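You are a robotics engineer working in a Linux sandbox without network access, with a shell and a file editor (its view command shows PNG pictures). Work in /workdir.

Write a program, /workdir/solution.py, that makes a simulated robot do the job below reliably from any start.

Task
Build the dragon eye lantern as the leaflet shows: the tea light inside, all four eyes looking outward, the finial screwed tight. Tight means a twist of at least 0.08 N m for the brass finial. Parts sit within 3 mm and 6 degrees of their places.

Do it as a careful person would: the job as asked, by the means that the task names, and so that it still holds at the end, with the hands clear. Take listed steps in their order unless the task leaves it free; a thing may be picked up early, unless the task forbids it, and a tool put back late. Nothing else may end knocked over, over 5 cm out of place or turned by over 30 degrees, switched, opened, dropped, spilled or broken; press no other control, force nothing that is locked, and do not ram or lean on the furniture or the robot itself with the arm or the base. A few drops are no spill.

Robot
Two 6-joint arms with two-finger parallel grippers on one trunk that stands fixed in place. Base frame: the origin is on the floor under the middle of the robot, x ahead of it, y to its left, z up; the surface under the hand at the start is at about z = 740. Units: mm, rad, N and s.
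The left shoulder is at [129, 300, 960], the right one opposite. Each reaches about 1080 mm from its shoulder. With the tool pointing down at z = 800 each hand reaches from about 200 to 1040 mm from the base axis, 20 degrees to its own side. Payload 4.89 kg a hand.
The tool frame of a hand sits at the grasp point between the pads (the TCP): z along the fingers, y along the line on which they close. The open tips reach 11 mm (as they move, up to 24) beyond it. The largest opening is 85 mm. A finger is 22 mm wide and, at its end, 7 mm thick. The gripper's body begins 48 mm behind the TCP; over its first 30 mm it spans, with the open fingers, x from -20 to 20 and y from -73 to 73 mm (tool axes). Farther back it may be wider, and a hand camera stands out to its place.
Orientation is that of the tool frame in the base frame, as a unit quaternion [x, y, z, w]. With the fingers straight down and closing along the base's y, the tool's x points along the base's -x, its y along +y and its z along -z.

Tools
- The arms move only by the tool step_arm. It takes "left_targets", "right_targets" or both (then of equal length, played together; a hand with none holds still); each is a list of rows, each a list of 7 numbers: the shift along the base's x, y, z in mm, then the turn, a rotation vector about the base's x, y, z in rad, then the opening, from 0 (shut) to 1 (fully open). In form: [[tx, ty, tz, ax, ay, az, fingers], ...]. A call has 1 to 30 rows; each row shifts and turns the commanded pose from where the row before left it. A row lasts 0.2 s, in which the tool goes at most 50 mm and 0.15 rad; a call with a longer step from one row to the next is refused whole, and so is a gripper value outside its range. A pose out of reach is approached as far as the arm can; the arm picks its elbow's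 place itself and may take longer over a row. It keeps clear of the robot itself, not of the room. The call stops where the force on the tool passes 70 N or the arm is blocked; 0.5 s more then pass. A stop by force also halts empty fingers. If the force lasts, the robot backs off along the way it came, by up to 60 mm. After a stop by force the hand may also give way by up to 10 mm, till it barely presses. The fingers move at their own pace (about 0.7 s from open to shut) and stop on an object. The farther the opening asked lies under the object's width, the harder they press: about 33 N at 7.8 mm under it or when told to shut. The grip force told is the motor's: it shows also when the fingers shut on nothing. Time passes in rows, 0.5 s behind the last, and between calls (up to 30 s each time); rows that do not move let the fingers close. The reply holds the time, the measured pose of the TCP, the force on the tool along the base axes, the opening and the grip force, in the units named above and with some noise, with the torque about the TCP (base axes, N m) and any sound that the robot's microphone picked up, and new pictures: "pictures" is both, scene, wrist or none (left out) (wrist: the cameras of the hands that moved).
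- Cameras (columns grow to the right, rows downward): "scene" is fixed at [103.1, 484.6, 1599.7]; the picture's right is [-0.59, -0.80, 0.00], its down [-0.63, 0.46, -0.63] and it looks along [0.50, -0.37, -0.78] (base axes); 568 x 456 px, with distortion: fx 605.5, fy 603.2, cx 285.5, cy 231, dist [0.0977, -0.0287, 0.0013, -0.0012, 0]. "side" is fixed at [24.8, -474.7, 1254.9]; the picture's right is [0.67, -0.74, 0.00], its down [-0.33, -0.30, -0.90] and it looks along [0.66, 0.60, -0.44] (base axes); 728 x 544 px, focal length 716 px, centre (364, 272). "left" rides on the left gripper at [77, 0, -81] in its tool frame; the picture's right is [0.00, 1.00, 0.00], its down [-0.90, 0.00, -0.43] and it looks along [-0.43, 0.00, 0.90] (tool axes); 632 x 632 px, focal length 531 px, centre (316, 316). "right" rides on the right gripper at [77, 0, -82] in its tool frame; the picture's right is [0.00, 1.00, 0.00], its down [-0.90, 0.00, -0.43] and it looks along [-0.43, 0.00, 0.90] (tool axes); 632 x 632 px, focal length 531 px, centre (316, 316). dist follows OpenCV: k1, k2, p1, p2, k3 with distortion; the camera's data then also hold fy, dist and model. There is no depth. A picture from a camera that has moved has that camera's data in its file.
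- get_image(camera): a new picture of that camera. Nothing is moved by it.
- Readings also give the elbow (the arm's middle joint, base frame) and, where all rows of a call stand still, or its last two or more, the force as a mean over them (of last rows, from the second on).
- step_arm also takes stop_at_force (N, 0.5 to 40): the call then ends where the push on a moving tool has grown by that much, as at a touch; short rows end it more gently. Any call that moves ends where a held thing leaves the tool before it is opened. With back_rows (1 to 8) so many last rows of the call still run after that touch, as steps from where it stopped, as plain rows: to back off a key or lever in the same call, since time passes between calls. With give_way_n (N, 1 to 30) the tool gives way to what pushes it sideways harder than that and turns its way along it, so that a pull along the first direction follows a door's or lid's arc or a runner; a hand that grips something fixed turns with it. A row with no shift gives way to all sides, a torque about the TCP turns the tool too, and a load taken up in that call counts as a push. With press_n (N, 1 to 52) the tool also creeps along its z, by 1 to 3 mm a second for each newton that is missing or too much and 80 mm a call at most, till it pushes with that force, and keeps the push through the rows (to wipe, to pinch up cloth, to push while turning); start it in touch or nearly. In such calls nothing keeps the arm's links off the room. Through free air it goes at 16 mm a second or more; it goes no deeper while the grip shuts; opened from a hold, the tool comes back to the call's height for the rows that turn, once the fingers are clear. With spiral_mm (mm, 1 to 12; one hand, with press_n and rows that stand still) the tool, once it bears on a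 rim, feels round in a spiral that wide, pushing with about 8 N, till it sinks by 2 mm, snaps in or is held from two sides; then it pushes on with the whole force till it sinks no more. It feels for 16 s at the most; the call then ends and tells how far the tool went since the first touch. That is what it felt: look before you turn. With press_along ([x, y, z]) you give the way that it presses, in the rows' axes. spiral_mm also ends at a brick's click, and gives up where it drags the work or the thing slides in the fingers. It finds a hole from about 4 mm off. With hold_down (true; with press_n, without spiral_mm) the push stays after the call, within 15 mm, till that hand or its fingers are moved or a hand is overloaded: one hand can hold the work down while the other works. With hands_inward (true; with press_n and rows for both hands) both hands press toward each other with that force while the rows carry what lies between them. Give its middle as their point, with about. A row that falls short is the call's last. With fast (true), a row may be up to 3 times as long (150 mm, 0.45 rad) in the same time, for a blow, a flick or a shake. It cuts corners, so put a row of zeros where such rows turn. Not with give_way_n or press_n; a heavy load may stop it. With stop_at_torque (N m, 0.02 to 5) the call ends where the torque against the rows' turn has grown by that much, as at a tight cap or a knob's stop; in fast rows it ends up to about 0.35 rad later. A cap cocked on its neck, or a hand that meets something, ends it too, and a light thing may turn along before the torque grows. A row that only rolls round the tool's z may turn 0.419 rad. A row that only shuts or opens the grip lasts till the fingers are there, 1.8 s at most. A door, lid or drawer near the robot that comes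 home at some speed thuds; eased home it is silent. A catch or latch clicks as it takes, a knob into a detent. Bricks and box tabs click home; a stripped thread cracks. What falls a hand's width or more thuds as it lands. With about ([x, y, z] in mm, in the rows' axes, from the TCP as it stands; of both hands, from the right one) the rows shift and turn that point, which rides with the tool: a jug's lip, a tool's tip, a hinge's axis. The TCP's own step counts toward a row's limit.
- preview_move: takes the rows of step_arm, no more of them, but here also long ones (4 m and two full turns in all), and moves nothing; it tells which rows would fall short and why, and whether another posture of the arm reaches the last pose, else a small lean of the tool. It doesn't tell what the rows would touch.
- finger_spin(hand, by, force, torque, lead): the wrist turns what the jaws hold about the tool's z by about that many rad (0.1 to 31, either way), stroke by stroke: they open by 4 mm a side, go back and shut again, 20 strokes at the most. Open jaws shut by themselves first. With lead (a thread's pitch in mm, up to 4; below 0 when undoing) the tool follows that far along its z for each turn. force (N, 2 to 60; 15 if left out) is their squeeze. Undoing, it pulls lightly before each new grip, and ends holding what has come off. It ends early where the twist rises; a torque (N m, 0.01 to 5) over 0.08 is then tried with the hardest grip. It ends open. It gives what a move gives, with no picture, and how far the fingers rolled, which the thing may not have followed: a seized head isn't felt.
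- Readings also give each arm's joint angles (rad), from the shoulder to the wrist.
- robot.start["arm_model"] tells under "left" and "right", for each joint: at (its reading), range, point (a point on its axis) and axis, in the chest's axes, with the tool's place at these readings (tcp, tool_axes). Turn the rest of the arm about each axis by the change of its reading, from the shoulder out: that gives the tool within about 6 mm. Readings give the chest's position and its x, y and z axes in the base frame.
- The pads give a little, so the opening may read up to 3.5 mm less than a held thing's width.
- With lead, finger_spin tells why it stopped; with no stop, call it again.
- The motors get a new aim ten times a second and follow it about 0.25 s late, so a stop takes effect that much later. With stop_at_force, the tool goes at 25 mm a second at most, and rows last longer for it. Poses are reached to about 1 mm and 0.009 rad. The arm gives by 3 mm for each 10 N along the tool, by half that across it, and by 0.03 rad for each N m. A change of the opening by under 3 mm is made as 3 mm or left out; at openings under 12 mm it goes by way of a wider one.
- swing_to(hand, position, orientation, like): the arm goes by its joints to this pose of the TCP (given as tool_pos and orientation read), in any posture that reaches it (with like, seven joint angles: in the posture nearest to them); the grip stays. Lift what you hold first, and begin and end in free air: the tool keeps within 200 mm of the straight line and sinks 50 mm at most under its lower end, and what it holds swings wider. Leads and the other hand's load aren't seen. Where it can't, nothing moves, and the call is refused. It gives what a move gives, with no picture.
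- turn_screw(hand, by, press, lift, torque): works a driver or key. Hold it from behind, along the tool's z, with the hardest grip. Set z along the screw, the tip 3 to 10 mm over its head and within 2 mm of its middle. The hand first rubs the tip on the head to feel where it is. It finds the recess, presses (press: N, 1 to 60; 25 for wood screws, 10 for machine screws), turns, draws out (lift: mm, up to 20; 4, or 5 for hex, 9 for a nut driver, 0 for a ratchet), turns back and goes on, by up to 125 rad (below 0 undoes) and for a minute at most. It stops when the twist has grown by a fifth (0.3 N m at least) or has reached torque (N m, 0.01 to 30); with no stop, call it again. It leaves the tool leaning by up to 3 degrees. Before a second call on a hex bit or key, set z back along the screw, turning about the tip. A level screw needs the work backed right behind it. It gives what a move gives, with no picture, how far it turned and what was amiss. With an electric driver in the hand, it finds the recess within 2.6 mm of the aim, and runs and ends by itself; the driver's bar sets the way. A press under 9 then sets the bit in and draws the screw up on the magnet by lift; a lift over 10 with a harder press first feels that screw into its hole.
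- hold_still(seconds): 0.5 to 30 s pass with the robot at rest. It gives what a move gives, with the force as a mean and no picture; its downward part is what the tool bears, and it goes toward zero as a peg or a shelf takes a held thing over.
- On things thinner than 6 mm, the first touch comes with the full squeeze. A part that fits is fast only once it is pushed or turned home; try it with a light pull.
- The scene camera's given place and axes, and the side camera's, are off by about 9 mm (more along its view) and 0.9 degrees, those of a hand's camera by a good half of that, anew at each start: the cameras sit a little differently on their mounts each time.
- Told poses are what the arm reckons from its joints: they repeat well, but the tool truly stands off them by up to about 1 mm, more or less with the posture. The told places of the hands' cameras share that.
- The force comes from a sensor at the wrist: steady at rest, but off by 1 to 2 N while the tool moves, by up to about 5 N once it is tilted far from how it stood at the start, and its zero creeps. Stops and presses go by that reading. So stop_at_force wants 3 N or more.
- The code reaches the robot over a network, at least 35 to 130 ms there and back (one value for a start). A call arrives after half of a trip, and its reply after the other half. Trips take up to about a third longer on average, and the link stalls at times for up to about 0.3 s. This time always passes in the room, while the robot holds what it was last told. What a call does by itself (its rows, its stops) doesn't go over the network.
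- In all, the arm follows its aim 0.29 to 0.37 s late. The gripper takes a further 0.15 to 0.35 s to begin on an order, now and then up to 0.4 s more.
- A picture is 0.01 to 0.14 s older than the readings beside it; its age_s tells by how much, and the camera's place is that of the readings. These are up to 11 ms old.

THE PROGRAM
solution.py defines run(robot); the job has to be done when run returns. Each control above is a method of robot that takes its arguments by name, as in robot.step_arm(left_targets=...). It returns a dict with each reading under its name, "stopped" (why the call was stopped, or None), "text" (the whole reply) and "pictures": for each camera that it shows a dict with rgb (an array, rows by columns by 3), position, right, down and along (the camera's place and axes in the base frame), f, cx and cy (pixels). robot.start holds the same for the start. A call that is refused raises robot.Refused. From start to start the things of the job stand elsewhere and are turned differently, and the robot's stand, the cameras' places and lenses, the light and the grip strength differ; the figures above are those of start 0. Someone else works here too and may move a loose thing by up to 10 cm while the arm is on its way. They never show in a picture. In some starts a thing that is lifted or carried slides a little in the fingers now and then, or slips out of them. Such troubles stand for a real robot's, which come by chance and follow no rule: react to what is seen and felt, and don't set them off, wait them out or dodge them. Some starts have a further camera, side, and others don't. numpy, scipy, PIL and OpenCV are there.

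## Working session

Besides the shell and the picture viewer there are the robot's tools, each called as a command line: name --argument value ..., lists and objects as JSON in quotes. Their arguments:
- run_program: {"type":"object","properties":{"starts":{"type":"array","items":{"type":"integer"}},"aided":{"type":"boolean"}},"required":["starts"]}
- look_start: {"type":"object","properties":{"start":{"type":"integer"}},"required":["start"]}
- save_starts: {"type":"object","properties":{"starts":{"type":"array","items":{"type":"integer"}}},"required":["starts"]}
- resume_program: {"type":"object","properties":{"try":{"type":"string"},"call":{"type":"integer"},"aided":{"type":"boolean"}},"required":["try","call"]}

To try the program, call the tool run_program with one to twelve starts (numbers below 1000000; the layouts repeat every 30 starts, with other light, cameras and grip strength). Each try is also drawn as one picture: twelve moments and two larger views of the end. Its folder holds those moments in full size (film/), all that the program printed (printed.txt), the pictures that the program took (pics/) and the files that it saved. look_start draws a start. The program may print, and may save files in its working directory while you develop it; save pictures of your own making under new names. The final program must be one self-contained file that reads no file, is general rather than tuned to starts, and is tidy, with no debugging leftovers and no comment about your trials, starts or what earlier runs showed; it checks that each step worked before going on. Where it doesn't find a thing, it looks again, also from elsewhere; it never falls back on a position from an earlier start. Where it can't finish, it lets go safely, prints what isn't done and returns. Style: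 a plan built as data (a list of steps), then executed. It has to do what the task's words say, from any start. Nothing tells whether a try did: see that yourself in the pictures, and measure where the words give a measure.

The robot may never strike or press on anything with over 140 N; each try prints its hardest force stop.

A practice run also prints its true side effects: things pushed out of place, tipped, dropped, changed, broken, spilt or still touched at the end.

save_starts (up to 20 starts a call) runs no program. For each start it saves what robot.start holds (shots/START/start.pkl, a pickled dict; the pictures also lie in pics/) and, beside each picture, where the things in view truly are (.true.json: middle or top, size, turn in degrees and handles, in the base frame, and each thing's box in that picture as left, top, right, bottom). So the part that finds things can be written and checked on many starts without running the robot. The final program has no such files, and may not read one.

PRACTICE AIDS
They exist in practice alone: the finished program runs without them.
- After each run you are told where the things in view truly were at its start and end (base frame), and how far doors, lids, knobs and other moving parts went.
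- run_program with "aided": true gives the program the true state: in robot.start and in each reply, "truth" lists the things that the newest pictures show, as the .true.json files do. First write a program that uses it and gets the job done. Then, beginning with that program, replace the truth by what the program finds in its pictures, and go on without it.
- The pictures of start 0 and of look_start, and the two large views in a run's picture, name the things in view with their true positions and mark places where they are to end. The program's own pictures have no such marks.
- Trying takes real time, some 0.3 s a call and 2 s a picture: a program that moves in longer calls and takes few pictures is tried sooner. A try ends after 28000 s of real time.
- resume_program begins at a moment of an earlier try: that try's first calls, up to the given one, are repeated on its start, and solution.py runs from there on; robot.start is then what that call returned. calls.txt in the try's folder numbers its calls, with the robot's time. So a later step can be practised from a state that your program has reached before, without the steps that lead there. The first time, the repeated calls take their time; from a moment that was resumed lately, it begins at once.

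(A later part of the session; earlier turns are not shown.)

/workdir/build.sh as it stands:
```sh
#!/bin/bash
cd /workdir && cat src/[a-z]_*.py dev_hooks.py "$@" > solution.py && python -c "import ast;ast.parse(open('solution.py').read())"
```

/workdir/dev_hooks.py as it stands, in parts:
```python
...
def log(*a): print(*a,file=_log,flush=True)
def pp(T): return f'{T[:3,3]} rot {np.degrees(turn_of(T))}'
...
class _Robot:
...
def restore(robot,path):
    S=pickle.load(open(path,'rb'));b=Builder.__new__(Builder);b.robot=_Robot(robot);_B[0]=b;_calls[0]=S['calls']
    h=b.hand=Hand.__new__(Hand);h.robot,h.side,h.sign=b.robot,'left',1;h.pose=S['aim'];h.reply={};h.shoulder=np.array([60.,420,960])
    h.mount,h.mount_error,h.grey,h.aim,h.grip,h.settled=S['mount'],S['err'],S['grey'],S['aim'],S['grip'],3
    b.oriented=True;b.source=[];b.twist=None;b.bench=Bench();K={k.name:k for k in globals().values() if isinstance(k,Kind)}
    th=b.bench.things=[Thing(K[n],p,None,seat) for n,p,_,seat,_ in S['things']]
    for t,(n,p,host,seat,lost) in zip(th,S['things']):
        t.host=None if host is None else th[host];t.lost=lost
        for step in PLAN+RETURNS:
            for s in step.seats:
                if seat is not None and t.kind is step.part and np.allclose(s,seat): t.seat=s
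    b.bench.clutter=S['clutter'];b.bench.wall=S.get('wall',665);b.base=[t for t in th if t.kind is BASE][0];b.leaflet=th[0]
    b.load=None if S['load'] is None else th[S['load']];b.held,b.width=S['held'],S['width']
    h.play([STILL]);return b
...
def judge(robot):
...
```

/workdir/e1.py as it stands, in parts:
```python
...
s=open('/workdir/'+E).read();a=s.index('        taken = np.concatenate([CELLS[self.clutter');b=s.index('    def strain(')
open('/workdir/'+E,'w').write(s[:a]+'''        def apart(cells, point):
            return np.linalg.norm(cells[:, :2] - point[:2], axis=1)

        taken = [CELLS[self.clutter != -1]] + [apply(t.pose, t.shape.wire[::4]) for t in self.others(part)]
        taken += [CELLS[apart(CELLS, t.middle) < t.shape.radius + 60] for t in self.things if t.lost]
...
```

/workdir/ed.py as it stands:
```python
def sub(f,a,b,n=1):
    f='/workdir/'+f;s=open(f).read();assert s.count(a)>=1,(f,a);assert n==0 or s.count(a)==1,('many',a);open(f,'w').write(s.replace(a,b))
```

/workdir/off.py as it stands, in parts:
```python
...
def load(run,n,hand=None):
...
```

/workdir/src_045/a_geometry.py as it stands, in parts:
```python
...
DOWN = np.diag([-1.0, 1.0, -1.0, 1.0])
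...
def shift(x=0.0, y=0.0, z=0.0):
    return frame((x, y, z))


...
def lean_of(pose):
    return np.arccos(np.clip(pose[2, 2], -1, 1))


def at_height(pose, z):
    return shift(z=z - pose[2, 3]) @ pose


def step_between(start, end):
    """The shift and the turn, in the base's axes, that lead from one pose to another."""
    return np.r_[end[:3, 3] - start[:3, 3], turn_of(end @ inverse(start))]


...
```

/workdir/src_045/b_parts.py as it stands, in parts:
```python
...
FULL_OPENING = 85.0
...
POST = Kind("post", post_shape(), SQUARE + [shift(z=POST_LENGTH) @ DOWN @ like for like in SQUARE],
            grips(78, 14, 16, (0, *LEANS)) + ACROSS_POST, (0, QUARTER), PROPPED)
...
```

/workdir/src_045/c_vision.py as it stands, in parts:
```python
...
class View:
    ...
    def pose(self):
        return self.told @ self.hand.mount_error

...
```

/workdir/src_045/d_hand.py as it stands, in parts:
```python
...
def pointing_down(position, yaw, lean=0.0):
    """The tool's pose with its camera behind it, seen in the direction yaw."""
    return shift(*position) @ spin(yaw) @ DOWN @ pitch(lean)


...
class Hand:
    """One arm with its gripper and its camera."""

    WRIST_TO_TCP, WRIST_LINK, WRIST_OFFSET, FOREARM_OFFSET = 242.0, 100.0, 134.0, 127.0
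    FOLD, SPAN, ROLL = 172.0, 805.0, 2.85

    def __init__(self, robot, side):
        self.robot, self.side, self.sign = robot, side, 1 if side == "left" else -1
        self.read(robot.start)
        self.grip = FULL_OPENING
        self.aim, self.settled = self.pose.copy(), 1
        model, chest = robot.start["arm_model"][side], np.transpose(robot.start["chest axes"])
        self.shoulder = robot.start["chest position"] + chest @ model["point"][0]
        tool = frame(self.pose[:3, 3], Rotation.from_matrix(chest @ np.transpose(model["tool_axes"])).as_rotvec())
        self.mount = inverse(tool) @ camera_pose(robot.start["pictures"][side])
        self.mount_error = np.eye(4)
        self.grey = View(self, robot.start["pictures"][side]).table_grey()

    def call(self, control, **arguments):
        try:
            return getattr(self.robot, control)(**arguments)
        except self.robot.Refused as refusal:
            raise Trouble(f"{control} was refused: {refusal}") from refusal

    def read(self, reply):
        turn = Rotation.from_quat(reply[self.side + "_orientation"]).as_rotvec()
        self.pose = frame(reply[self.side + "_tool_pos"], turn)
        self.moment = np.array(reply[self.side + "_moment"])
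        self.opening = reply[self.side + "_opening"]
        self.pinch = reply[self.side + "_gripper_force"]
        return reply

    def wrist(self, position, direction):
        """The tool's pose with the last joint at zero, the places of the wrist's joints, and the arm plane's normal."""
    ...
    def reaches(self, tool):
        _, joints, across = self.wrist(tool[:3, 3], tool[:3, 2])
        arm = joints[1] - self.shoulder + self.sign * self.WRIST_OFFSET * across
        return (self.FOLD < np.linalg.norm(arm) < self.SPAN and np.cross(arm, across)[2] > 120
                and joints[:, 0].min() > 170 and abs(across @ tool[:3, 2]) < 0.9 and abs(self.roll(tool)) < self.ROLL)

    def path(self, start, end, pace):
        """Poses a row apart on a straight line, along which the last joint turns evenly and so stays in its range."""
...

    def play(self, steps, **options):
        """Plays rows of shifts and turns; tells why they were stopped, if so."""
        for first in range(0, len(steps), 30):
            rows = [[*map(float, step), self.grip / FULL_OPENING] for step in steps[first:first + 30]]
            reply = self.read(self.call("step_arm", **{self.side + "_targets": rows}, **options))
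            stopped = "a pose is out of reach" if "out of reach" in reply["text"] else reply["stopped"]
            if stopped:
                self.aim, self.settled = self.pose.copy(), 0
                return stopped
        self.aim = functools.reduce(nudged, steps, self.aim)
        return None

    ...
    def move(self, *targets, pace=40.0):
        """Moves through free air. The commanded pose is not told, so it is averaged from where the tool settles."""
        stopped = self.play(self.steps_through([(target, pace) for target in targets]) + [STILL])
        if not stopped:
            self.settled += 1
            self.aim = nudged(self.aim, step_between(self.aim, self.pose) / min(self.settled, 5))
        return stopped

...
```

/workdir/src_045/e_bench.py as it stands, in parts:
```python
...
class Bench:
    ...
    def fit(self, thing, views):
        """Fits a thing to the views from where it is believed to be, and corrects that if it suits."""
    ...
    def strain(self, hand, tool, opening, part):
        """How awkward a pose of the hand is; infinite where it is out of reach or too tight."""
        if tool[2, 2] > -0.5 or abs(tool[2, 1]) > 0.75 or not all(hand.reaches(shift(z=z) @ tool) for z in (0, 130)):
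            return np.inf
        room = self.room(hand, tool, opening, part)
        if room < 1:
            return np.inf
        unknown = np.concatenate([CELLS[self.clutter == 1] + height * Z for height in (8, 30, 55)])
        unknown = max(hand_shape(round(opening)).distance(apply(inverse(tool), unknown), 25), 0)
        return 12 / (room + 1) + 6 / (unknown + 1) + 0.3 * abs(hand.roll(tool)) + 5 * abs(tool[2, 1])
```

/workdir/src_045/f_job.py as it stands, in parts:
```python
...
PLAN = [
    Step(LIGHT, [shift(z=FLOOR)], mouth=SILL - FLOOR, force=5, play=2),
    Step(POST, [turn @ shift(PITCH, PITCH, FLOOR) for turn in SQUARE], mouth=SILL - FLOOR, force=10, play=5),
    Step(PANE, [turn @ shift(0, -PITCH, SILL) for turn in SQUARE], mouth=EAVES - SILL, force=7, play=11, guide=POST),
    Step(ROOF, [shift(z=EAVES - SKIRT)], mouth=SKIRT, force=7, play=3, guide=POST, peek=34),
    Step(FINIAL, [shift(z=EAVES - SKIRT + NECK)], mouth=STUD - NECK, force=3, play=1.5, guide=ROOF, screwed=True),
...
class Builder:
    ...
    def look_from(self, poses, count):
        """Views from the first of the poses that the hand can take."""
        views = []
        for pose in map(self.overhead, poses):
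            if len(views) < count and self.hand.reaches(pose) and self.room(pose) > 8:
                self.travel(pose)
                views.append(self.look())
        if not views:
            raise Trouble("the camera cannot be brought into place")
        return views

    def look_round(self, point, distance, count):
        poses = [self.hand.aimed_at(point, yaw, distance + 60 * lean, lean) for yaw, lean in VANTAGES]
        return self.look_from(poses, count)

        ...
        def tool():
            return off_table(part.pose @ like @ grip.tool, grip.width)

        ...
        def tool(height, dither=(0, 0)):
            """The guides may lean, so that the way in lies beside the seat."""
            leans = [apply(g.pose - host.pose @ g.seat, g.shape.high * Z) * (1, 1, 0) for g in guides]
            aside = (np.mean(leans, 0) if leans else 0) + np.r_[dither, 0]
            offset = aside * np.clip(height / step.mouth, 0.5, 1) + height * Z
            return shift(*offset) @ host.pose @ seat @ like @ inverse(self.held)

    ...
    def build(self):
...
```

```bash
cd /workdir && cp -r src src_046 && python - <<'E'
from ed import sub
sub('src/d_hand.py','''    def play(self, steps, **options):
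        """Plays rows of shifts and turns; tells why they were stopped, if so."""
        for first in range(0, len(steps), 30):
            rows = [[*map(float, step), self.grip / FULL_OPENING] for step in steps[first:first + 30]]
            reply = self.read(self.call("step_arm", **{self.side + "_targets": rows}, **options))
''','''    def rows(self, steps):
        return {self.side + "_targets": [[*map(float, step), self.grip / FULL_OPENING] for step in steps]}

    def clears_robot(self, first, *further):
        """Whether the arm can go through these poses without meeting the robot, which is asked if they are near it."""
        if self.wrist(first[:3, 3], first[:3, 2])[1][:, 0].min() > self.NEAR_TRUNK:
            return True
        poses = [*self.path(self.aim, first, 150)[:-1:4], first, *further]
        steps = [step_between(a, b) for a, b in zip(poses, poses[1:])]
        return "fall short" not in self.call("preview_move", **self.rows(steps))["text"]

    def play(self, steps, **options):
        """Plays rows of shifts and turns; tells why they were stopped, if so."""
        for first in range(0, len(steps), 30):
            reply = self.read(self.call("step_arm", **self.rows(steps[first:first + 30]), **options))
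''')
sub('src/d_hand.py','FOLD, SPAN, ROLL = 172.0, 805.0, 2.85','FOLD, SPAN, ROLL, NEAR_TRUNK = 172.0, 805.0, 2.85, 330.0')
sub('src/e_bench.py','''        if tool[2, 2] > -0.5 or abs(tool[2, 1]) > 0.75 or not all(hand.reaches(shift(z=z) @ tool) for z in (0, 130)):
            return np.inf
        room = self.room(hand, tool, opening, part)
        if room < 1:
''','''        way_down = shift(z=130) @ tool, shift(z=-3) @ tool
        if tool[2, 2] > -0.5 or abs(tool[2, 1]) > 0.75 or not all(map(hand.reaches, way_down)):
            return np.inf
        room = self.room(hand, tool, opening, part)
        if room < 1 or not hand.clears_robot(*way_down):
''')
sub('src/f_job.py','''            if len(views) < count and self.hand.reaches(pose) and self.room(pose) > 8:''','''            if len(views) < count and self.hand.reaches(pose) and self.room(pose) > 8 and self.hand.clears_robot(pose):''')
E
awk 'length>120' src/*.py; ls shots | tr '\n' ' '; cat x_drop.py; cat x_res.py; sed -n 1,60p sim.py; grep -n "def step_between" -A6 src/a_geometry.py
```

```text
0 1 10 11 12 13 14 15 16 17 18 19 2 20 21 22 23 24 25 26 27 28 29 3 4 5 6 7 8 9 
# dev-only: lets parts fall at random moments of the carry
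_rng=[None];_todo={}
_put=Builder.put
def _put_drop(s,host,step):
    if _rng[0] is None:
        _rng[0]=np.random.default_rng(int(abs(s.base.pose[0,3]*7+s.base.pose[1,3]*13)//20)+DROP_SEED)
        for k,n in ((LIGHT,1),(POST,4),(PANE,4),(ROOF,1),(FINIAL,1)): _todo[k]=int(_rng[0].integers(n)) if _rng[0].random()<DROP_P else -1
    k=s.load.kind;_todo[k]-=1
    if _todo[k]==-1:
        f=_rng[0].random();f=max(0,2*f-1)**2*DROP_FAR
        goal=s.hand.aim.copy();goal[:2,3]+=f*(host.pose[:2,3]-goal[:2,3])
        s.travel(goal);g=s.hand.grip
        log(f'DROP {k.name} at {f:.2f} {pp(s.hand.pose@s.held)}');print(f'(test drop of the {k.name})')
        s.hand.set_grip(min(s.width+10,85));s.hand.play([STILL]*3);s.hand.set_grip(g);s.hand.play([STILL]*3)
        s.check('drop')
    return _put(s,host,step)
Builder.put=_put_drop
DROP_SEED=1;DROP_P=0.7;DROP_FAR=0.6
def run(robot):
    b=restore(robot,'/workdir/runs/045_start84/s_0023.pkl');b.hand.aim=b.hand.pose
    for _ in range(3):
        try: b.advance(b.open_steps()[0])
        except Trouble as t: print(t);b.recover()
# dev-only: symbolic run of the planner on true layouts (no vision, no physics)
exec(open('off.py').read())
import json
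def layout(n):
    T={}
    for f in glob.glob(f'shots/{n}/pics/*.true.json'):
        d=json.load(open(f));d=d if isinstance(d,list) else d.get('things',d)
        for t in d: T[t['name'],*t['centre']]=t
    return list(T.values())
class SimHand(Hand):
    def __init__(h):
        h.side,h.sign,h.shoulder='left',1,np.array([60.,420,960]);h.pose=h.aim=pointing_down((504,520,1075),0);h.grip=85;h.settled=1;h.opening=85;h.pinch=9
        h.mount=load('runs/027_start16',0).hand.mount
    def play(h,steps,**o):
        h.aim=h.pose=functools.reduce(nudged,steps,h.aim);return None
    def feel(h,legs,force):
        h.aim=h.pose=shift(z=8*(len(legs)>1 and legs[-1][0][2,3]<legs[-2][0][2,3]-6)+10.9*(legs[0][1]==1.0))@legs[-1][0];return 'touch' if len(legs)>1 or legs[0][1]<2 else None
class Sim(Builder):
    def __init__(s,n,wall=606):
        s.hand,s.bench=SimHand(),Bench();s.leaflet,s.base=s.bench.add(LEAFLET),s.bench.add(BASE)
        for kind in PANE_HOLDER,POST_HOLDER,ROOF,LIGHT,FINIAL: s.bench.add(kind)
        s.load=s.held=s.width=s.source=None;s.oriented,s.twist=True,None;s.bench.wall=wall;s.notes=[]
        s.bench.clutter[:]=-1;s.bench.clutter[CELLS[:,1]<-260]=1;s.bench.clutter[CELLS[:,0]<400]=1;L=layout(n)
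        for t in L:
            k=NAMES.get(t['name'])
            if k and k not in (POST,PANE):
                th=next(x for x in s.bench.things if x.kind is k);s.bench.move(th,at_height(true_pose(t),TABLE));th.lost=False
        s.missing=[t.kind.name for t in s.bench.things if t.lost]
        for t in [t for t in s.bench.things if t.lost]: s.bench.things.remove(t)
    def holding(s): return s.load is not None
    def look(s):
        if s.load: s.load.pose=s.hand.pose@s.held
        class V:
            def eye_votes(v,p): return 0
        return V()
    def sight(s,*a): pass
    def sight_load(s,v): pass
    def screw_down(s): s.twist=.17
    def stage(s,part,goals): s.notes.append('stage '+part.kind.name);return super().stage(part,goals)
    def pick(s,part,grip):
        if grip.cost>0: s.notes.append(f'{part.kind.name}:{grip.cost:.1f}')
        return super().pick(part,grip)
Bench.fit=lambda s,t,v:None
Bench.note_clutter=lambda s,v:None
if __name__=='__main__':
    for n in range(int(sys.argv[1]),int(sys.argv[2])):
        t=time.time();b=Sim(n);out=[]
        if len(sys.argv)>3:
            rng=np.random.default_rng(n+int(sys.argv[3]))
            for th in [x for x in b.bench.things if x.kind in (ROOF,LIGHT,FINIAL)]:
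                for _ in range(50):
                    a=rng.uniform(0,6.28);P=shift(100*np.cos(a),100*np.sin(a))@th.pose
                    if P[0,3]>380 and P[1,3]<540 and all(gap(th.shape,P,o.shape,o.pose,5)>=5 for o in b.bench.others(th)): th.pose=P;break
            b.notes.append([(x.kind.name,x.pose[:2,3].round()) for x in b.bench.things if x.kind in (ROOF,LIGHT,FINIAL)])
        import io
        with contextlib.redirect_stdout(io.StringIO()) as f: b.build()
        print(n,b.missing,b.notes,sorted(set(l for l in f.getvalue().split('\n') if l and 'is built' not in l)),f'{time.time()-t:.0f}s',flush=True)
70:def step_between(start, end):
71-    """The shift and the turn, in the base's axes, that lead from one pose to another."""
72-    return np.r_[end[:3, 3] - start[:3, 3], turn_of(end @ inverse(start))]
73-
74-
75-def nudged(pose, step):
76-    return frame(pose[:3, 3] + step[:3], turn_of(frame(turn=step[3:]) @ pose))
```

save_starts --starts '[96]'

```text
shots/96: start.pkl, pics/000_scene.true.json, pics/000_right.true.json, pics/000_left.true.json, pics/000_side.true.json
```

```bash
cd /workdir && cat > x_res.py <<'E'
def run(robot):
    r=_Robot(robot);now=robot.start;r.start=pickle.load(open('/workdir/shots/96/start.pkl','rb'))
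    b=_B[0]=Builder(r);b.hand.read(now);b.hand.aim=b.hand.pose
    _cr=Hand.clears_robot
    def cr(s,*p):
        n=_calls[0];ok=_cr(s,*p)
        if _calls[0]>n: log('   preview',ok,pp(p[-1]@DOWN))
        return ok
    Hand.clears_robot=cr
    try: b.build()
    except Exception: print(traceback.format_exc()[-400:])
    judge(r)
E
./build.sh x_res.py
```

```text
(no output)
```

resume_program --try "046_start96" --call 68 --aided true

```text
start 96: the program ran to its end; ended at 1215 s after 486 calls; force stops 0; side effects: none; picture: runs/051_start96/film.png
truly, at the start (base frame, mm): lantern base middle [554.0, 112.0, 754.0], turned 159.0 degrees; electric tea light middle [482.0, -193.0, 761.0], turned -114.0 degrees; grooved post middle [511.0, -45.0, 802.0], turned -85.0 degrees; eye pane middle [500.0, 279.0, 793.0], turned -67.0 degrees; grooved post middle [559.0, -40.0, 802.0], turned -85.0 degrees; eye pane middle [545.0, 299.0, 793.0], turned -67.0 degrees; grooved post middle [607.0, -36.0, 802.0], turned -85.0 degrees; eye pane middle [591.0, 319.0, 793.0], turned -67.0 degrees; grooved post middle [655.0, -31.0, 802.0], turned -85.0 degrees; eye pane middle [637.0, 339.0, 793.0], turned -67.0 degrees; lantern roof middle [621.0, -169.0, 772.0], turned 176.0 degrees; brass finial middle [498.0, 436.0, 755.0], turned 103.0 degrees; post holder middle [583.0, -38.0, 753.0], turned -85.0 degrees; spacer pillar middle [580.0, -365.0, 776.0], turned -90.0 degrees; nylon bush middle [528.0, -356.0, 761.0], turned -90.0 degrees; pane holder middle [574.0, 312.0, 753.0], turned -67.0 degrees
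truly, at the end (base frame, mm): lantern base middle [554.0, 112.0, 754.0], turned 159.0 degrees; grooved post middle [530.0, 166.0, 802.0], turned -112.0 degrees; eye pane middle [537.0, 69.0, 809.0], turned -21.0 degrees; grooved post middle [578.0, 57.0, 802.0], turned -111.0 degrees; grooved post middle [500.0, 87.0, 802.0], turned -111.0 degrees; eye pane middle [596.0, 95.0, 809.0], turned 69.0 degrees; grooved post middle [608.0, 136.0, 802.0], turned -111.0 degrees; eye pane middle [511.0, 128.0, 809.0], turned -111.0 degrees; lantern roof middle [553.0, 111.0, 877.0], turned 159.0 degrees; brass finial middle [553.0, 111.0, 914.0], turned 63.0 degrees; post holder middle [583.0, -38.0, 753.0], turned -85.0 degrees; leaflet middle [826.0, 90.0, 873.0], turned -95.0 degrees; pane holder middle [574.0, 312.0, 753.0], turned -67.0 degrees; thick washer middle [528.0, -494.0, 759.0], turned -90.0 degrees; thick washer middle [528.0, -448.0, 759.0], turned -90.0 degrees; nylon bush middle [528.0, -402.0, 761.0], turned -90.0 degrees
Trouble: the post is not where it should be.
Trouble: the pane slipped out of the fingers.
Trouble: the pane is nowhere to be seen.
Trouble: the roof slipped out of the fingers.
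The lantern is built; the finial took a twist of 0.21 N m.
```

```bash
cd /workdir && cp solution_046.py solution.py; R=$(ls -dt runs/* | head -1); echo $R; grep -c "preview True" $R/log.txt; grep -n "TROUBLE\|PICK\|MOVE\|preview False\|JUDGE\|SET DOWN\|FIND" $R/log.txt | cut -c1-200
```

```text
runs/051_start96
14
12:  MOVE off [ 2.03  0.03 -0.03] [ 0.17 -0.15  0.09] call 18 t=225.4 p=[570.8  80.1 930.1] F=[ 0.3  0.8 -0.5] M=[-0.04  0.06  0.07] w=84.8 gf=0.0 stop=None []
42:FIND tea light
48:PICK post [510.58 -46.04 752.05] rot [  0.     0.   -84.47] grip [ 0.    0.   88.41] rot [0. 0. 0.]
52:TROUBLE the post is not where it should be n256 e0.40 t0.38 c0.73 BAD
53:FIND post
73:PICK post [416.77 -58.02 764.69] rot [62.93 72.07 75.55] grip [11.48  0.   89.6 ] rot [ 0.   44.69  0.  ]
99:PICK post [559.45 -42.98 752.11] rot [ -0.91   0.54 -85.24] grip [ 0.    0.   88.41] rot [0. 0. 0.]
122:PICK post [606.52 -37.67 752.02] rot [  0.1   0.2 -85.4] grip [ 0.    0.   88.41] rot [0. 0. 0.]
145:PICK post [654.79 -33.94 751.95] rot [  0.29   0.08 -85.29] grip [ 0.    0.   88.41] rot [0. 0. 0.]
168:PICK pane [504.18 281.82 752.04] rot [  3.53  -0.99 -66.74] grip [ 0.   0.  88.5] rot [0. 0. 0.]
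199:PICK pane [551.03 299.35 752.08] rot [  3.34  -0.9  -66.88] grip [ 0.   0.  88.5] rot [  0.   0. 180.]
230:PICK pane [596.88 320.36 751.53] rot [  2.9   -1.83 -66.92] grip [ 0.   0.  88.5] rot [0. 0. 0.]
235:  MOVE off [-0.39 -0.33 -0.88] [ 0.26 -0.05 -0.15] call 205 t=597.5 p=[592.  318.2 955.7] F=[ 0.5  0.  -0.1] M=[0.   0.05 0.01] w=0.0 gf=27.0 stop=row 4 : the held thing left the tool []
236:TROUBLE the pane slipped out of the fingers n179 e0.85 t0.81 c0.87
238:FIND pane
257:TROUBLE the pane is nowhere to be seen n266 e0.57 t0.56 c0.67
258:FIND pane
264:PICK pane [596.32 319.86 752.27] rot [  4.6   -3.09 -67.19] grip [ 0.   0.  88.5] rot [0. 0. 0.]
295:PICK pane [642.85 339.49 751.69] rot [  2.72  -1.85 -67.14] grip [ 0.   0.  88.5] rot [0. 0. 0.]
326:PICK roof [ 620.84 -169.54  739.98] rot [ 0.    0.   85.95] grip [ 0.   0.  61.2] rot [0. 0. 0.]
332:  MOVE off [ 0.3   0.69 -0.25] [-0.15  0.37  0.02] call 291 t=816.4 p=[ 621.  -169.   820.9] F=[-0.1 -0.5 -0.7] M=[0.08 0.01 0.02] w=13.2 gf=0.0 stop=row 6 : the held thing left the tool []
333:TROUBLE the roof slipped out of the fingers n504 e0.85 t0.87 c1.00
335:FIND roof
344:PICK roof [ 620.43 -169.73  739.82] rot [ 0.   -0.   -3.74] grip [ 0.   0.  61.2] rot [0. 0. 0.]
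380:PICK finial [499.08 434.9  740.  ] rot [ 0.    0.   17.19] grip [ 0.    0.   26.07] rot [0. 0. 0.]
434:JUDGE light 1.1/-0/0, post 0.3/-1/0, post 0.8/-0/0, post 0.9/0/0, post 0.3/-0/0, pane 2.1/0/0, pane 0.8/0/0, pane 1.4/0/0, pane 1.7/0/0, roof 1.5/0/0, inial 1.7/-0/0 cpu=229
```

```bash
cd /workdir && sed -n 53,82p runs/051_start96/log.txt | cut -c1-190; cat > x_res.py <<'E'
def run(robot):
    r=_Robot(robot);now=robot.start;r.start=pickle.load(open('/workdir/shots/96/start.pkl','rb'))
    b=_B[0]=Builder(r);b.hand.read(now);b.hand.aim=b.hand.pose
    T=b.hand.pose
    for z in (800,790,780,770):
        print(z,b.hand.clears_robot(at_height(T,z+130),at_height(T,z-3)),end='; ')
    out,_=pickle.load(open('/workdir/runs/049_start96/reach.pkl','rb'))
    Hand.move(b.hand,shift(z=150)@T,pointing_down((500,200,1000),0))
    C=collections.Counter((t.startswith('every'),b.hand.clears_robot(shift(z=130)@P,shift(z=-3)@P)) for P,J,n,t,_ in out if not t.startswith('every') or J[0,0]%5<1)
    print('(clear by the map, clear by the check):',dict(C))
E
./build.sh x_res.py
```

```text
FIND post
  look 15 call 34 t=286.0 at [436.72 -44.19 995.02] rot [-0.14  0.01  0.17]
  look 16 call 36 t=289.5 at [ 523.34  -15.04 1031.15] rot [-15.03  22.34  67.51]
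  look 17 call 38 t=294.6 at [ 525.4   -75.38 1031.18] rot [ 15.13  22.2  -67.57]
    seated post False None
    candidates post ['1.86 [456. -53. 740.] 0', '1.82 [454. -53. 740.] 0', '1.79 [457. -52. 740.] 0', '1.78 [456. -52. 740.] 0']
    candidates post ['2.53 [488. -51. 726.] 33', '2.51 [482. -50. 725.] 28', '2.51 [428. -57. 721.] 33', '2.49 [483. -50. 726.] 28']
    fit post n768 e0.85 t0.65 c0.97 [-0.5   0.01  1.09] [ 0.22 -2.5  -0.05]
    spot post True n768 e0.85 t0.65 c0.97 [416.77 -58.02 764.69] rot [62.93 72.07 75.55]
== call 38 t=294.6 cpu=97
   preview True [426.39 -56.69 773.75] rot [  71.48    3.33 -157.89]
   preview True [426.39 -56.69 773.75] rot [  71.48    3.33 -157.89]
   preview True [519.17 168.96 838.96] rot [ -8.24 -44.17 -20.05]
   preview True [488.88  90.61 838.96] rot [ -8.24 -44.17 -20.05]
   preview True [426.39 -56.69 773.75] rot [  2.27 -48.65   6.85]
   preview True [426.39 -56.69 773.75] rot [  2.27 -48.65   6.85]
   preview True [427.89 -56.47 776.53] rot [  56.95    2.41 -163.53]
   preview True [427.89 -56.47 776.53] rot [  56.95    2.41 -163.53]
   preview True [427.89 -56.47 776.53] rot [  1.62 -38.35   6.95]
   preview True [427.89 -56.47 776.53] rot [  1.62 -38.35   6.95]
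PICK post [416.77 -58.02 764.69] rot [62.93 72.07 75.55] grip [11.48  0.   89.6 ] rot [ 0.   44.69  0.  ]
   preview True [426.39 -56.69 773.75] rot [  2.27 -48.65   6.85]
   preview True [426.39 -56.69 773.75] rot [  2.27 -48.65   6.85]
  look 18 call 52 t=316.4 at [427.59 -56.05 893.08] rot [  2.04 -48.55   6.76]
    fit post n227 e0.81 t0.78 c0.52 [0.27 0.16 0.58] [ 0.15 -1.79  0.39]
  look 19 call 55 t=322.3 at [427.47 -56.09 819.05] rot [  2.32 -50.48   7.26]
    fit post n251 e0.48 t0.47 c0.91 [ 0.05  0.   -0.86] [-0.27 -2.04 -0.34]
  grip 7.0 call 59 t=329.9 p=[427.1 -56.  776.5] F=[-0.5 -0.8  2.1] M=[-0.06  0.14  0.06] w=16.1 gf=23.8 stop=None []
  look 20 call 62 t=333.5 at [427.04 -56.02 898.33] rot [  1.8  -52.56   7.  ]
    load n222 e0.68 t0.67 c0.73 [-3.7  -0.87  1.29] [  1.34 -11.08   0.13] held [-53.25  -0.45  66.64] rot [  0.14 -55.86   0.06]
```

resume_program --try "046_start96" --call 72 --aided true

```text
start 96: the program ran to its end; ended at 213 s after 149 calls; force stops 0; side effects: none; picture: runs/052_start96/film.png
truly, at the start (base frame, mm): lantern base middle [554.0, 112.0, 754.0], turned 159.0 degrees; electric tea light middle [482.0, -193.0, 761.0], turned -114.0 degrees; grooved post middle [511.0, -45.0, 802.0], turned -85.0 degrees; eye pane middle [500.0, 279.0, 793.0], turned -67.0 degrees; grooved post middle [559.0, -40.0, 802.0], turned -85.0 degrees; eye pane middle [545.0, 299.0, 793.0], turned -67.0 degrees; grooved post middle [607.0, -36.0, 802.0], turned -85.0 degrees; eye pane middle [591.0, 319.0, 793.0], turned -67.0 degrees; grooved post middle [655.0, -31.0, 802.0], turned -85.0 degrees; eye pane middle [637.0, 339.0, 793.0], turned -67.0 degrees; lantern roof middle [621.0, -169.0, 772.0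], turned 176.0 degrees; brass finial middle [498.0, 436.0, 755.0], turned 103.0 degrees; post holder middle [583.0, -38.0, 753.0], turned -85.0 degrees; spacer pillar middle [580.0, -365.0, 776.0], turned -90.0 degrees; nylon bush middle [528.0, -356.0, 761.0], turned -90.0 degrees; pane holder middle [574.0, 312.0, 753.0], turned -67.0 degrees
truly, at the end (base frame, mm): lantern base middle [554.0, 112.0, 754.0], turned 159.0 degrees; electric tea light middle [553.0, 111.0, 773.0], turned -42.0 degrees; grooved post middle [464.0, -52.0, 763.0], turned -82.0 degrees; eye pane middle [500.0, 279.0, 793.0], turned -67.0 degrees; grooved post middle [559.0, -40.0, 802.0], turned -85.0 degrees; eye pane middle [545.0, 299.0, 793.0], turned -67.0 degrees; grooved post middle [607.0, -36.0, 802.0], turned -85.0 degrees; eye pane middle [591.0, 319.0, 793.0], turned -67.0 degrees; grooved post middle [655.0, -31.0, 802.0], turned -85.0 degrees; eye pane middle [637.0, 339.0, 793.0], turned -67.0 degrees; lantern roof middle [621.0, -169.0, 772.0], turned 176.0 degrees; brass finial middle [498.0, 436.0, 755.0], turned 103.0 degrees; pane holder middle [574.0, 312.0, 753.0], turned -67.0 degrees; post holder middle [583.0, -38.0, 753.0], turned -85.0 degrees; leaflet middle [826.0, 90.0, 873.0], turned -95.0 degrees; thick washer middle [528.0, -494.0, 759.0], turned -90.0 degrees
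800 True; 790 False; 780 False; 770 False; (clear by the map, clear by the check): {(False, False): 51, (True, True): 124, (False, True): 1}
```

```bash
cd /workdir && cp solution_046.py solution.py
```

```text
(no output)
```

```bash
cd /workdir && cat > x_res.py <<'E'
def run(robot):
    r=_Robot(robot);now=robot.start;r.start=pickle.load(open('/workdir/shots/96/start.pkl','rb'))
    b=_B[0]=Builder(r);b.hand.read(now);b.hand.aim=b.hand.pose
    _cr=Hand.clears_robot
    def cr(s,*p):
        n=_calls[0];ok=_cr(s,*p)
        if _calls[0]>n: log('   preview',ok,pp(p[-1]@DOWN))
        return ok
    Hand.clears_robot=cr
    _f=Builder.find
    def find(s,t):
        _f(s,t)
        if t.kind is POST and not t.host:
            views=s.look_round(t.middle,300,3)
            for _ in range(8): s.bench.fit(t,views)
            log('settled',pp(t.pose),np.degrees(lean_of(t.pose)))
    Builder.find=find
    del PLAN[2:];b.twist=0.001
    try: b.build()
    except Exception: print(traceback.format_exc()[-400:])
E
./build.sh x_res.py
```

```text
(no output)
```

resume_program --try "046_start96" --call 68 --aided true

```text
start 96: the program ran to its end; ended at 722 s after 1284 calls; force stops 0; side effects: none; picture: runs/053_start96/film.png
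truly, at the start (base frame, mm): lantern base middle [554.0, 112.0, 754.0], turned 159.0 degrees; electric tea light middle [482.0, -193.0, 761.0], turned -114.0 degrees; grooved post middle [511.0, -45.0, 802.0], turned -85.0 degrees; eye pane middle [500.0, 279.0, 793.0], turned -67.0 degrees; grooved post middle [559.0, -40.0, 802.0], turned -85.0 degrees; eye pane middle [545.0, 299.0, 793.0], turned -67.0 degrees; grooved post middle [607.0, -36.0, 802.0], turned -85.0 degrees; eye pane middle [591.0, 319.0, 793.0], turned -67.0 degrees; grooved post middle [655.0, -31.0, 802.0], turned -85.0 degrees; eye pane middle [637.0, 339.0, 793.0], turned -67.0 degrees; lantern roof middle [621.0, -169.0, 772.0], turned 176.0 degrees; brass finial middle [498.0, 436.0, 755.0], turned 103.0 degrees; post holder middle [583.0, -38.0, 753.0], turned -85.0 degrees; spacer pillar middle [580.0, -365.0, 776.0], turned -90.0 degrees; nylon bush middle [528.0, -356.0, 761.0], turned -90.0 degrees; pane holder middle [574.0, 312.0, 753.0], turned -67.0 degrees
truly, at the end (base frame, mm): lantern base middle [554.0, 112.0, 754.0], turned 159.0 degrees; electric tea light middle [553.0, 111.0, 773.0], turned -42.0 degrees; grooved post middle [578.0, 58.0, 802.0], turned 70.0 degrees; eye pane middle [500.0, 279.0, 793.0], turned -67.0 degrees; grooved post middle [500.0, 87.0, 802.0], turned -110.0 degrees; eye pane middle [545.0, 299.0, 793.0], turned -67.0 degrees; grooved post middle [608.0, 136.0, 802.0], turned -110.0 degrees; eye pane middle [591.0, 319.0, 793.0], turned -67.0 degrees; grooved post middle [530.0, 166.0, 802.0], turned -111.0 degrees; eye pane middle [637.0, 339.0, 793.0], turned -67.0 degrees; lantern roof middle [621.0, -169.0, 772.0], turned 176.0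 degrees; brass finial middle [498.0, 436.0, 755.0], turned 103.0 degrees; pane holder middle [574.0, 312.0, 753.0], turned -67.0 degrees; post holder middle [583.0, -38.0, 753.0], turned -85.0 degrees; leaflet middle [826.0, 90.0, 873.0], turned -95.0 degrees; thick washer middle [528.0, -494.0, 759.0], turned -90.0 degrees
Trouble: the post slipped out of the fingers.
The lantern is built; the finial took a twist of 0.00 N m.
```

```bash
cd /workdir && cp solution_046.py solution.py; R=$(ls -dt runs/* | head -1); echo $R; grep -n "TROUBLE\|PICK\|MOVE\|preview\|JUDGE\|SET DOWN\|FIND\|settled" $R/log.txt | cut -c1-170 | head -60
```

```text
runs/053_start96
1:   preview True [ 450.  400. 1080.] rot [0. 0. 0.]
41:FIND tea light
47:PICK post [511.61 -45.77 751.96] rot [ 0.    0.   95.11] grip [ 0.    0.   88.41] rot [0. 0. 0.]
52:TROUBLE the post slipped out of the fingers n179 e0.44 t0.47 c0.96
54:FIND post
66:  MOVE off [ 1.1  -2.11  1.01] [0.12 0.02 0.03] call 48 t=340.1 p=[475.1 -85.  986.3] F=[ 0.3  0.1 -0.1] M=[0.04 0.05 0.06] w=23.6 gf=0.0 stop=None []
76:settled [418.09 -58.71 744.49] rot [51.1  59.35 84.  ] 70.1504103709325
78:   preview False [421.7  -58.07 760.95] rot [  79.56    5.03 -153.24]
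79:   preview False [421.7  -58.07 760.95] rot [  79.56    5.03 -153.24]
80:   preview False [421.7  -58.07 760.95] rot [  3.46 -54.78   7.55]
81:   preview False [421.7  -58.07 760.95] rot [  3.46 -54.78   7.55]
82:   preview False [421.7  -58.07 760.95] rot [  79.56    5.03 -153.24]
83:   preview False [421.7  -58.07 760.95] rot [  79.56    5.03 -153.24]
84:   preview False [421.7  -58.07 760.95] rot [  3.46 -54.78   7.55]
85:   preview False [421.7  -58.07 760.95] rot [  3.46 -54.78   7.55]
86:   preview True [458.31 -52.83 776.16] rot [  1.   -19.84   7.97]
87:   preview True [458.31 -52.83 776.16] rot [  1.   -19.84   7.97]
88:   preview True [458.31 -52.83 776.16] rot [  29.7     1.5  -169.48]
89:   preview True [458.31 -52.83 776.16] rot [  29.7     1.5  -169.48]
90:   preview True [458.31 -52.83 776.16] rot [  29.7     1.5  -169.48]
91:   preview True [458.31 -52.83 776.16] rot [  29.7     1.5  -169.48]
92:   preview True [458.31 -52.83 776.16] rot [  1.   -19.84   7.97]
93:   preview True [458.31 -52.83 776.16] rot [  1.   -19.84   7.97]
94:   preview True [457.23 -52.96 779.17] rot [  1.   -19.84   7.97]
95:   preview True [457.23 -52.96 779.17] rot [  1.   -19.84   7.97]
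96:   preview True [457.23 -52.96 779.17] rot [  29.7     1.5  -169.48]
97:   preview True [457.23 -52.96 779.17] rot [  29.7     1.5  -169.48]
98:   preview True [457.23 -52.96 779.17] rot [  29.7     1.5  -169.48]
99:   preview True [457.23 -52.96 779.17] rot [  29.7     1.5  -169.48]
100:   preview True [457.23 -52.96 779.17] rot [  1.   -19.84   7.97]
101:   preview True [457.23 -52.96 779.17] rot [  1.   -19.84   7.97]
102:   preview True [476.93 -50.17 782.95] rot [  1.   -19.84   7.97]
103:   preview True [476.93 -50.17 782.95] rot [  1.   -19.84   7.97]
104:   preview True [439.68 -55.49 769.37] rot [  29.7     1.5  -169.48]
105:   preview True [439.68 -55.49 769.37] rot [  29.7     1.5  -169.48]
106:   preview True [476.93 -50.17 782.95] rot [  29.7     1.5  -169.48]
107:   preview True [476.93 -50.17 782.95] rot [  29.7     1.5  -169.48]
108:   preview True [439.68 -55.49 769.37] rot [  1.   -19.84   7.97]
109:   preview True [439.68 -55.49 769.37] rot [  1.   -19.84   7.97]
110:   preview True [475.85 -50.3  785.96] rot [  1.   -19.84   7.97]
111:   preview True [475.85 -50.3  785.96] rot [  1.   -19.84   7.97]
112:   preview True [438.6  -55.62 772.38] rot [  29.7     1.5  -169.48]
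113:   preview True [438.6  -55.62 772.38] rot [  29.7     1.5  -169.48]
114:   preview True [475.85 -50.3  785.96] rot [  29.7     1.5  -169.48]
115:   preview True [475.85 -50.3  785.96] rot [  29.7     1.5  -169.48]
116:   preview True [438.6  -55.62 772.38] rot [  1.   -19.84   7.97]
117:   preview True [438.6  -55.62 772.38] rot [  1.   -19.84   7.97]
118:   preview True [422.44 -57.94 764.6 ] rot [  29.7     1.5  -169.48]
119:   preview True [422.44 -57.94 764.6 ] rot [  29.7     1.5  -169.48]
120:   preview True [422.44 -57.94 764.6 ] rot [  1.   -19.84   7.97]
121:   preview True [422.44 -57.94 764.6 ] rot [  1.   -19.84   7.97]
122:   preview True [421.84 -58.02 766.26] rot [  29.7     1.5  -169.48]
123:   preview True [421.84 -58.02 766.26] rot [  29.7     1.5  -169.48]
124:   preview True [421.84 -58.02 766.26] rot [  1.   -19.84   7.97]
125:   preview True [421.84 -58.02 766.26] rot [  1.   -19.84   7.97]
126:   preview False [421.7  -58.07 760.95] rot [  79.56    5.03 -153.24]
127:   preview False [421.7  -58.07 760.95] rot [  79.56    5.03 -153.24]
128:   preview False [421.7  -58.07 760.95] rot [  3.46 -54.78   7.55]
129:   preview False [421.7  -58.07 760.95] rot [  3.46 -54.78   7.55]
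130:   preview True [458.31 -52.83 776.16] rot [  1.   -19.84   7.97]
```

```bash
cd /workdir && python - <<'E'
from ed import sub
s=open('src/d_hand.py').read()
a=s.index('    def clears_robot');b=s.index('    def play')
sub('src/d_hand.py',s[a:b],'''    def clears_robot(self, *poses):
        """Whether the arm can go through these poses without meeting the robot, which is asked if they are near it."""
        joints = np.concatenate([self.wrist(pose[:3, 3], pose[:3, 2])[1] for pose in poses])
        posture = tuple(np.round(joints / 4).flat)
        if joints[:, 0].min() < self.NEAR_TRUNK and posture not in self.cleared:
            way = [*self.path(self.aim, poses[0], 150)[:-1:4], *poses]
            reply = self.call("preview_move", **self.rows([step_between(a, b) for a, b in zip(way, way[1:])]))
            self.cleared[posture] = "fall short" not in reply["text"]
        return self.cleared.get(posture, True)

''')
sub('src/d_hand.py','''        self.aim, self.settled = self.pose.copy(), 1
        model''','''        self.aim, self.settled, self.cleared = self.pose.copy(), 1, {}
        model''')
sub('dev_hooks.py',"h.reply={};","h.reply={};h.cleared={};")
open('dev_hooks.py','a').write('''_cr=Hand.clears_robot
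def _cr2(s,*p):
    n=_calls[0];ok=_cr(s,*p)
    if _calls[0]>n: log('   preview',ok,pp(p[-1]@DOWN))
    return ok
Hand.clears_robot=_cr2
''')
E
sed -i 's/DROP_SEED=1/DROP_SEED=5/' x_drop.py; awk 'length>120' src/*.py; ./build.sh x_drop.py; cat rep.sh
```

```text
#!/bin/bash
for d in /workdir/runs/$1_*; do echo "== $(basename $d) $(grep -c 'feel .*touch' $d/log.txt) touches, $(grep -c PUT $d/log.txt) puts"; grep -E "TROUBLE|JUDGE|Error|DROP" $d/log.txt | sed 's/<run_path>.Trouble: //; s/stopped in //; s/(left hand)//; s/; the commanded pose is now the measured one//' | cut -c1-200 | uniq -c | head -${2:-6}; done
```

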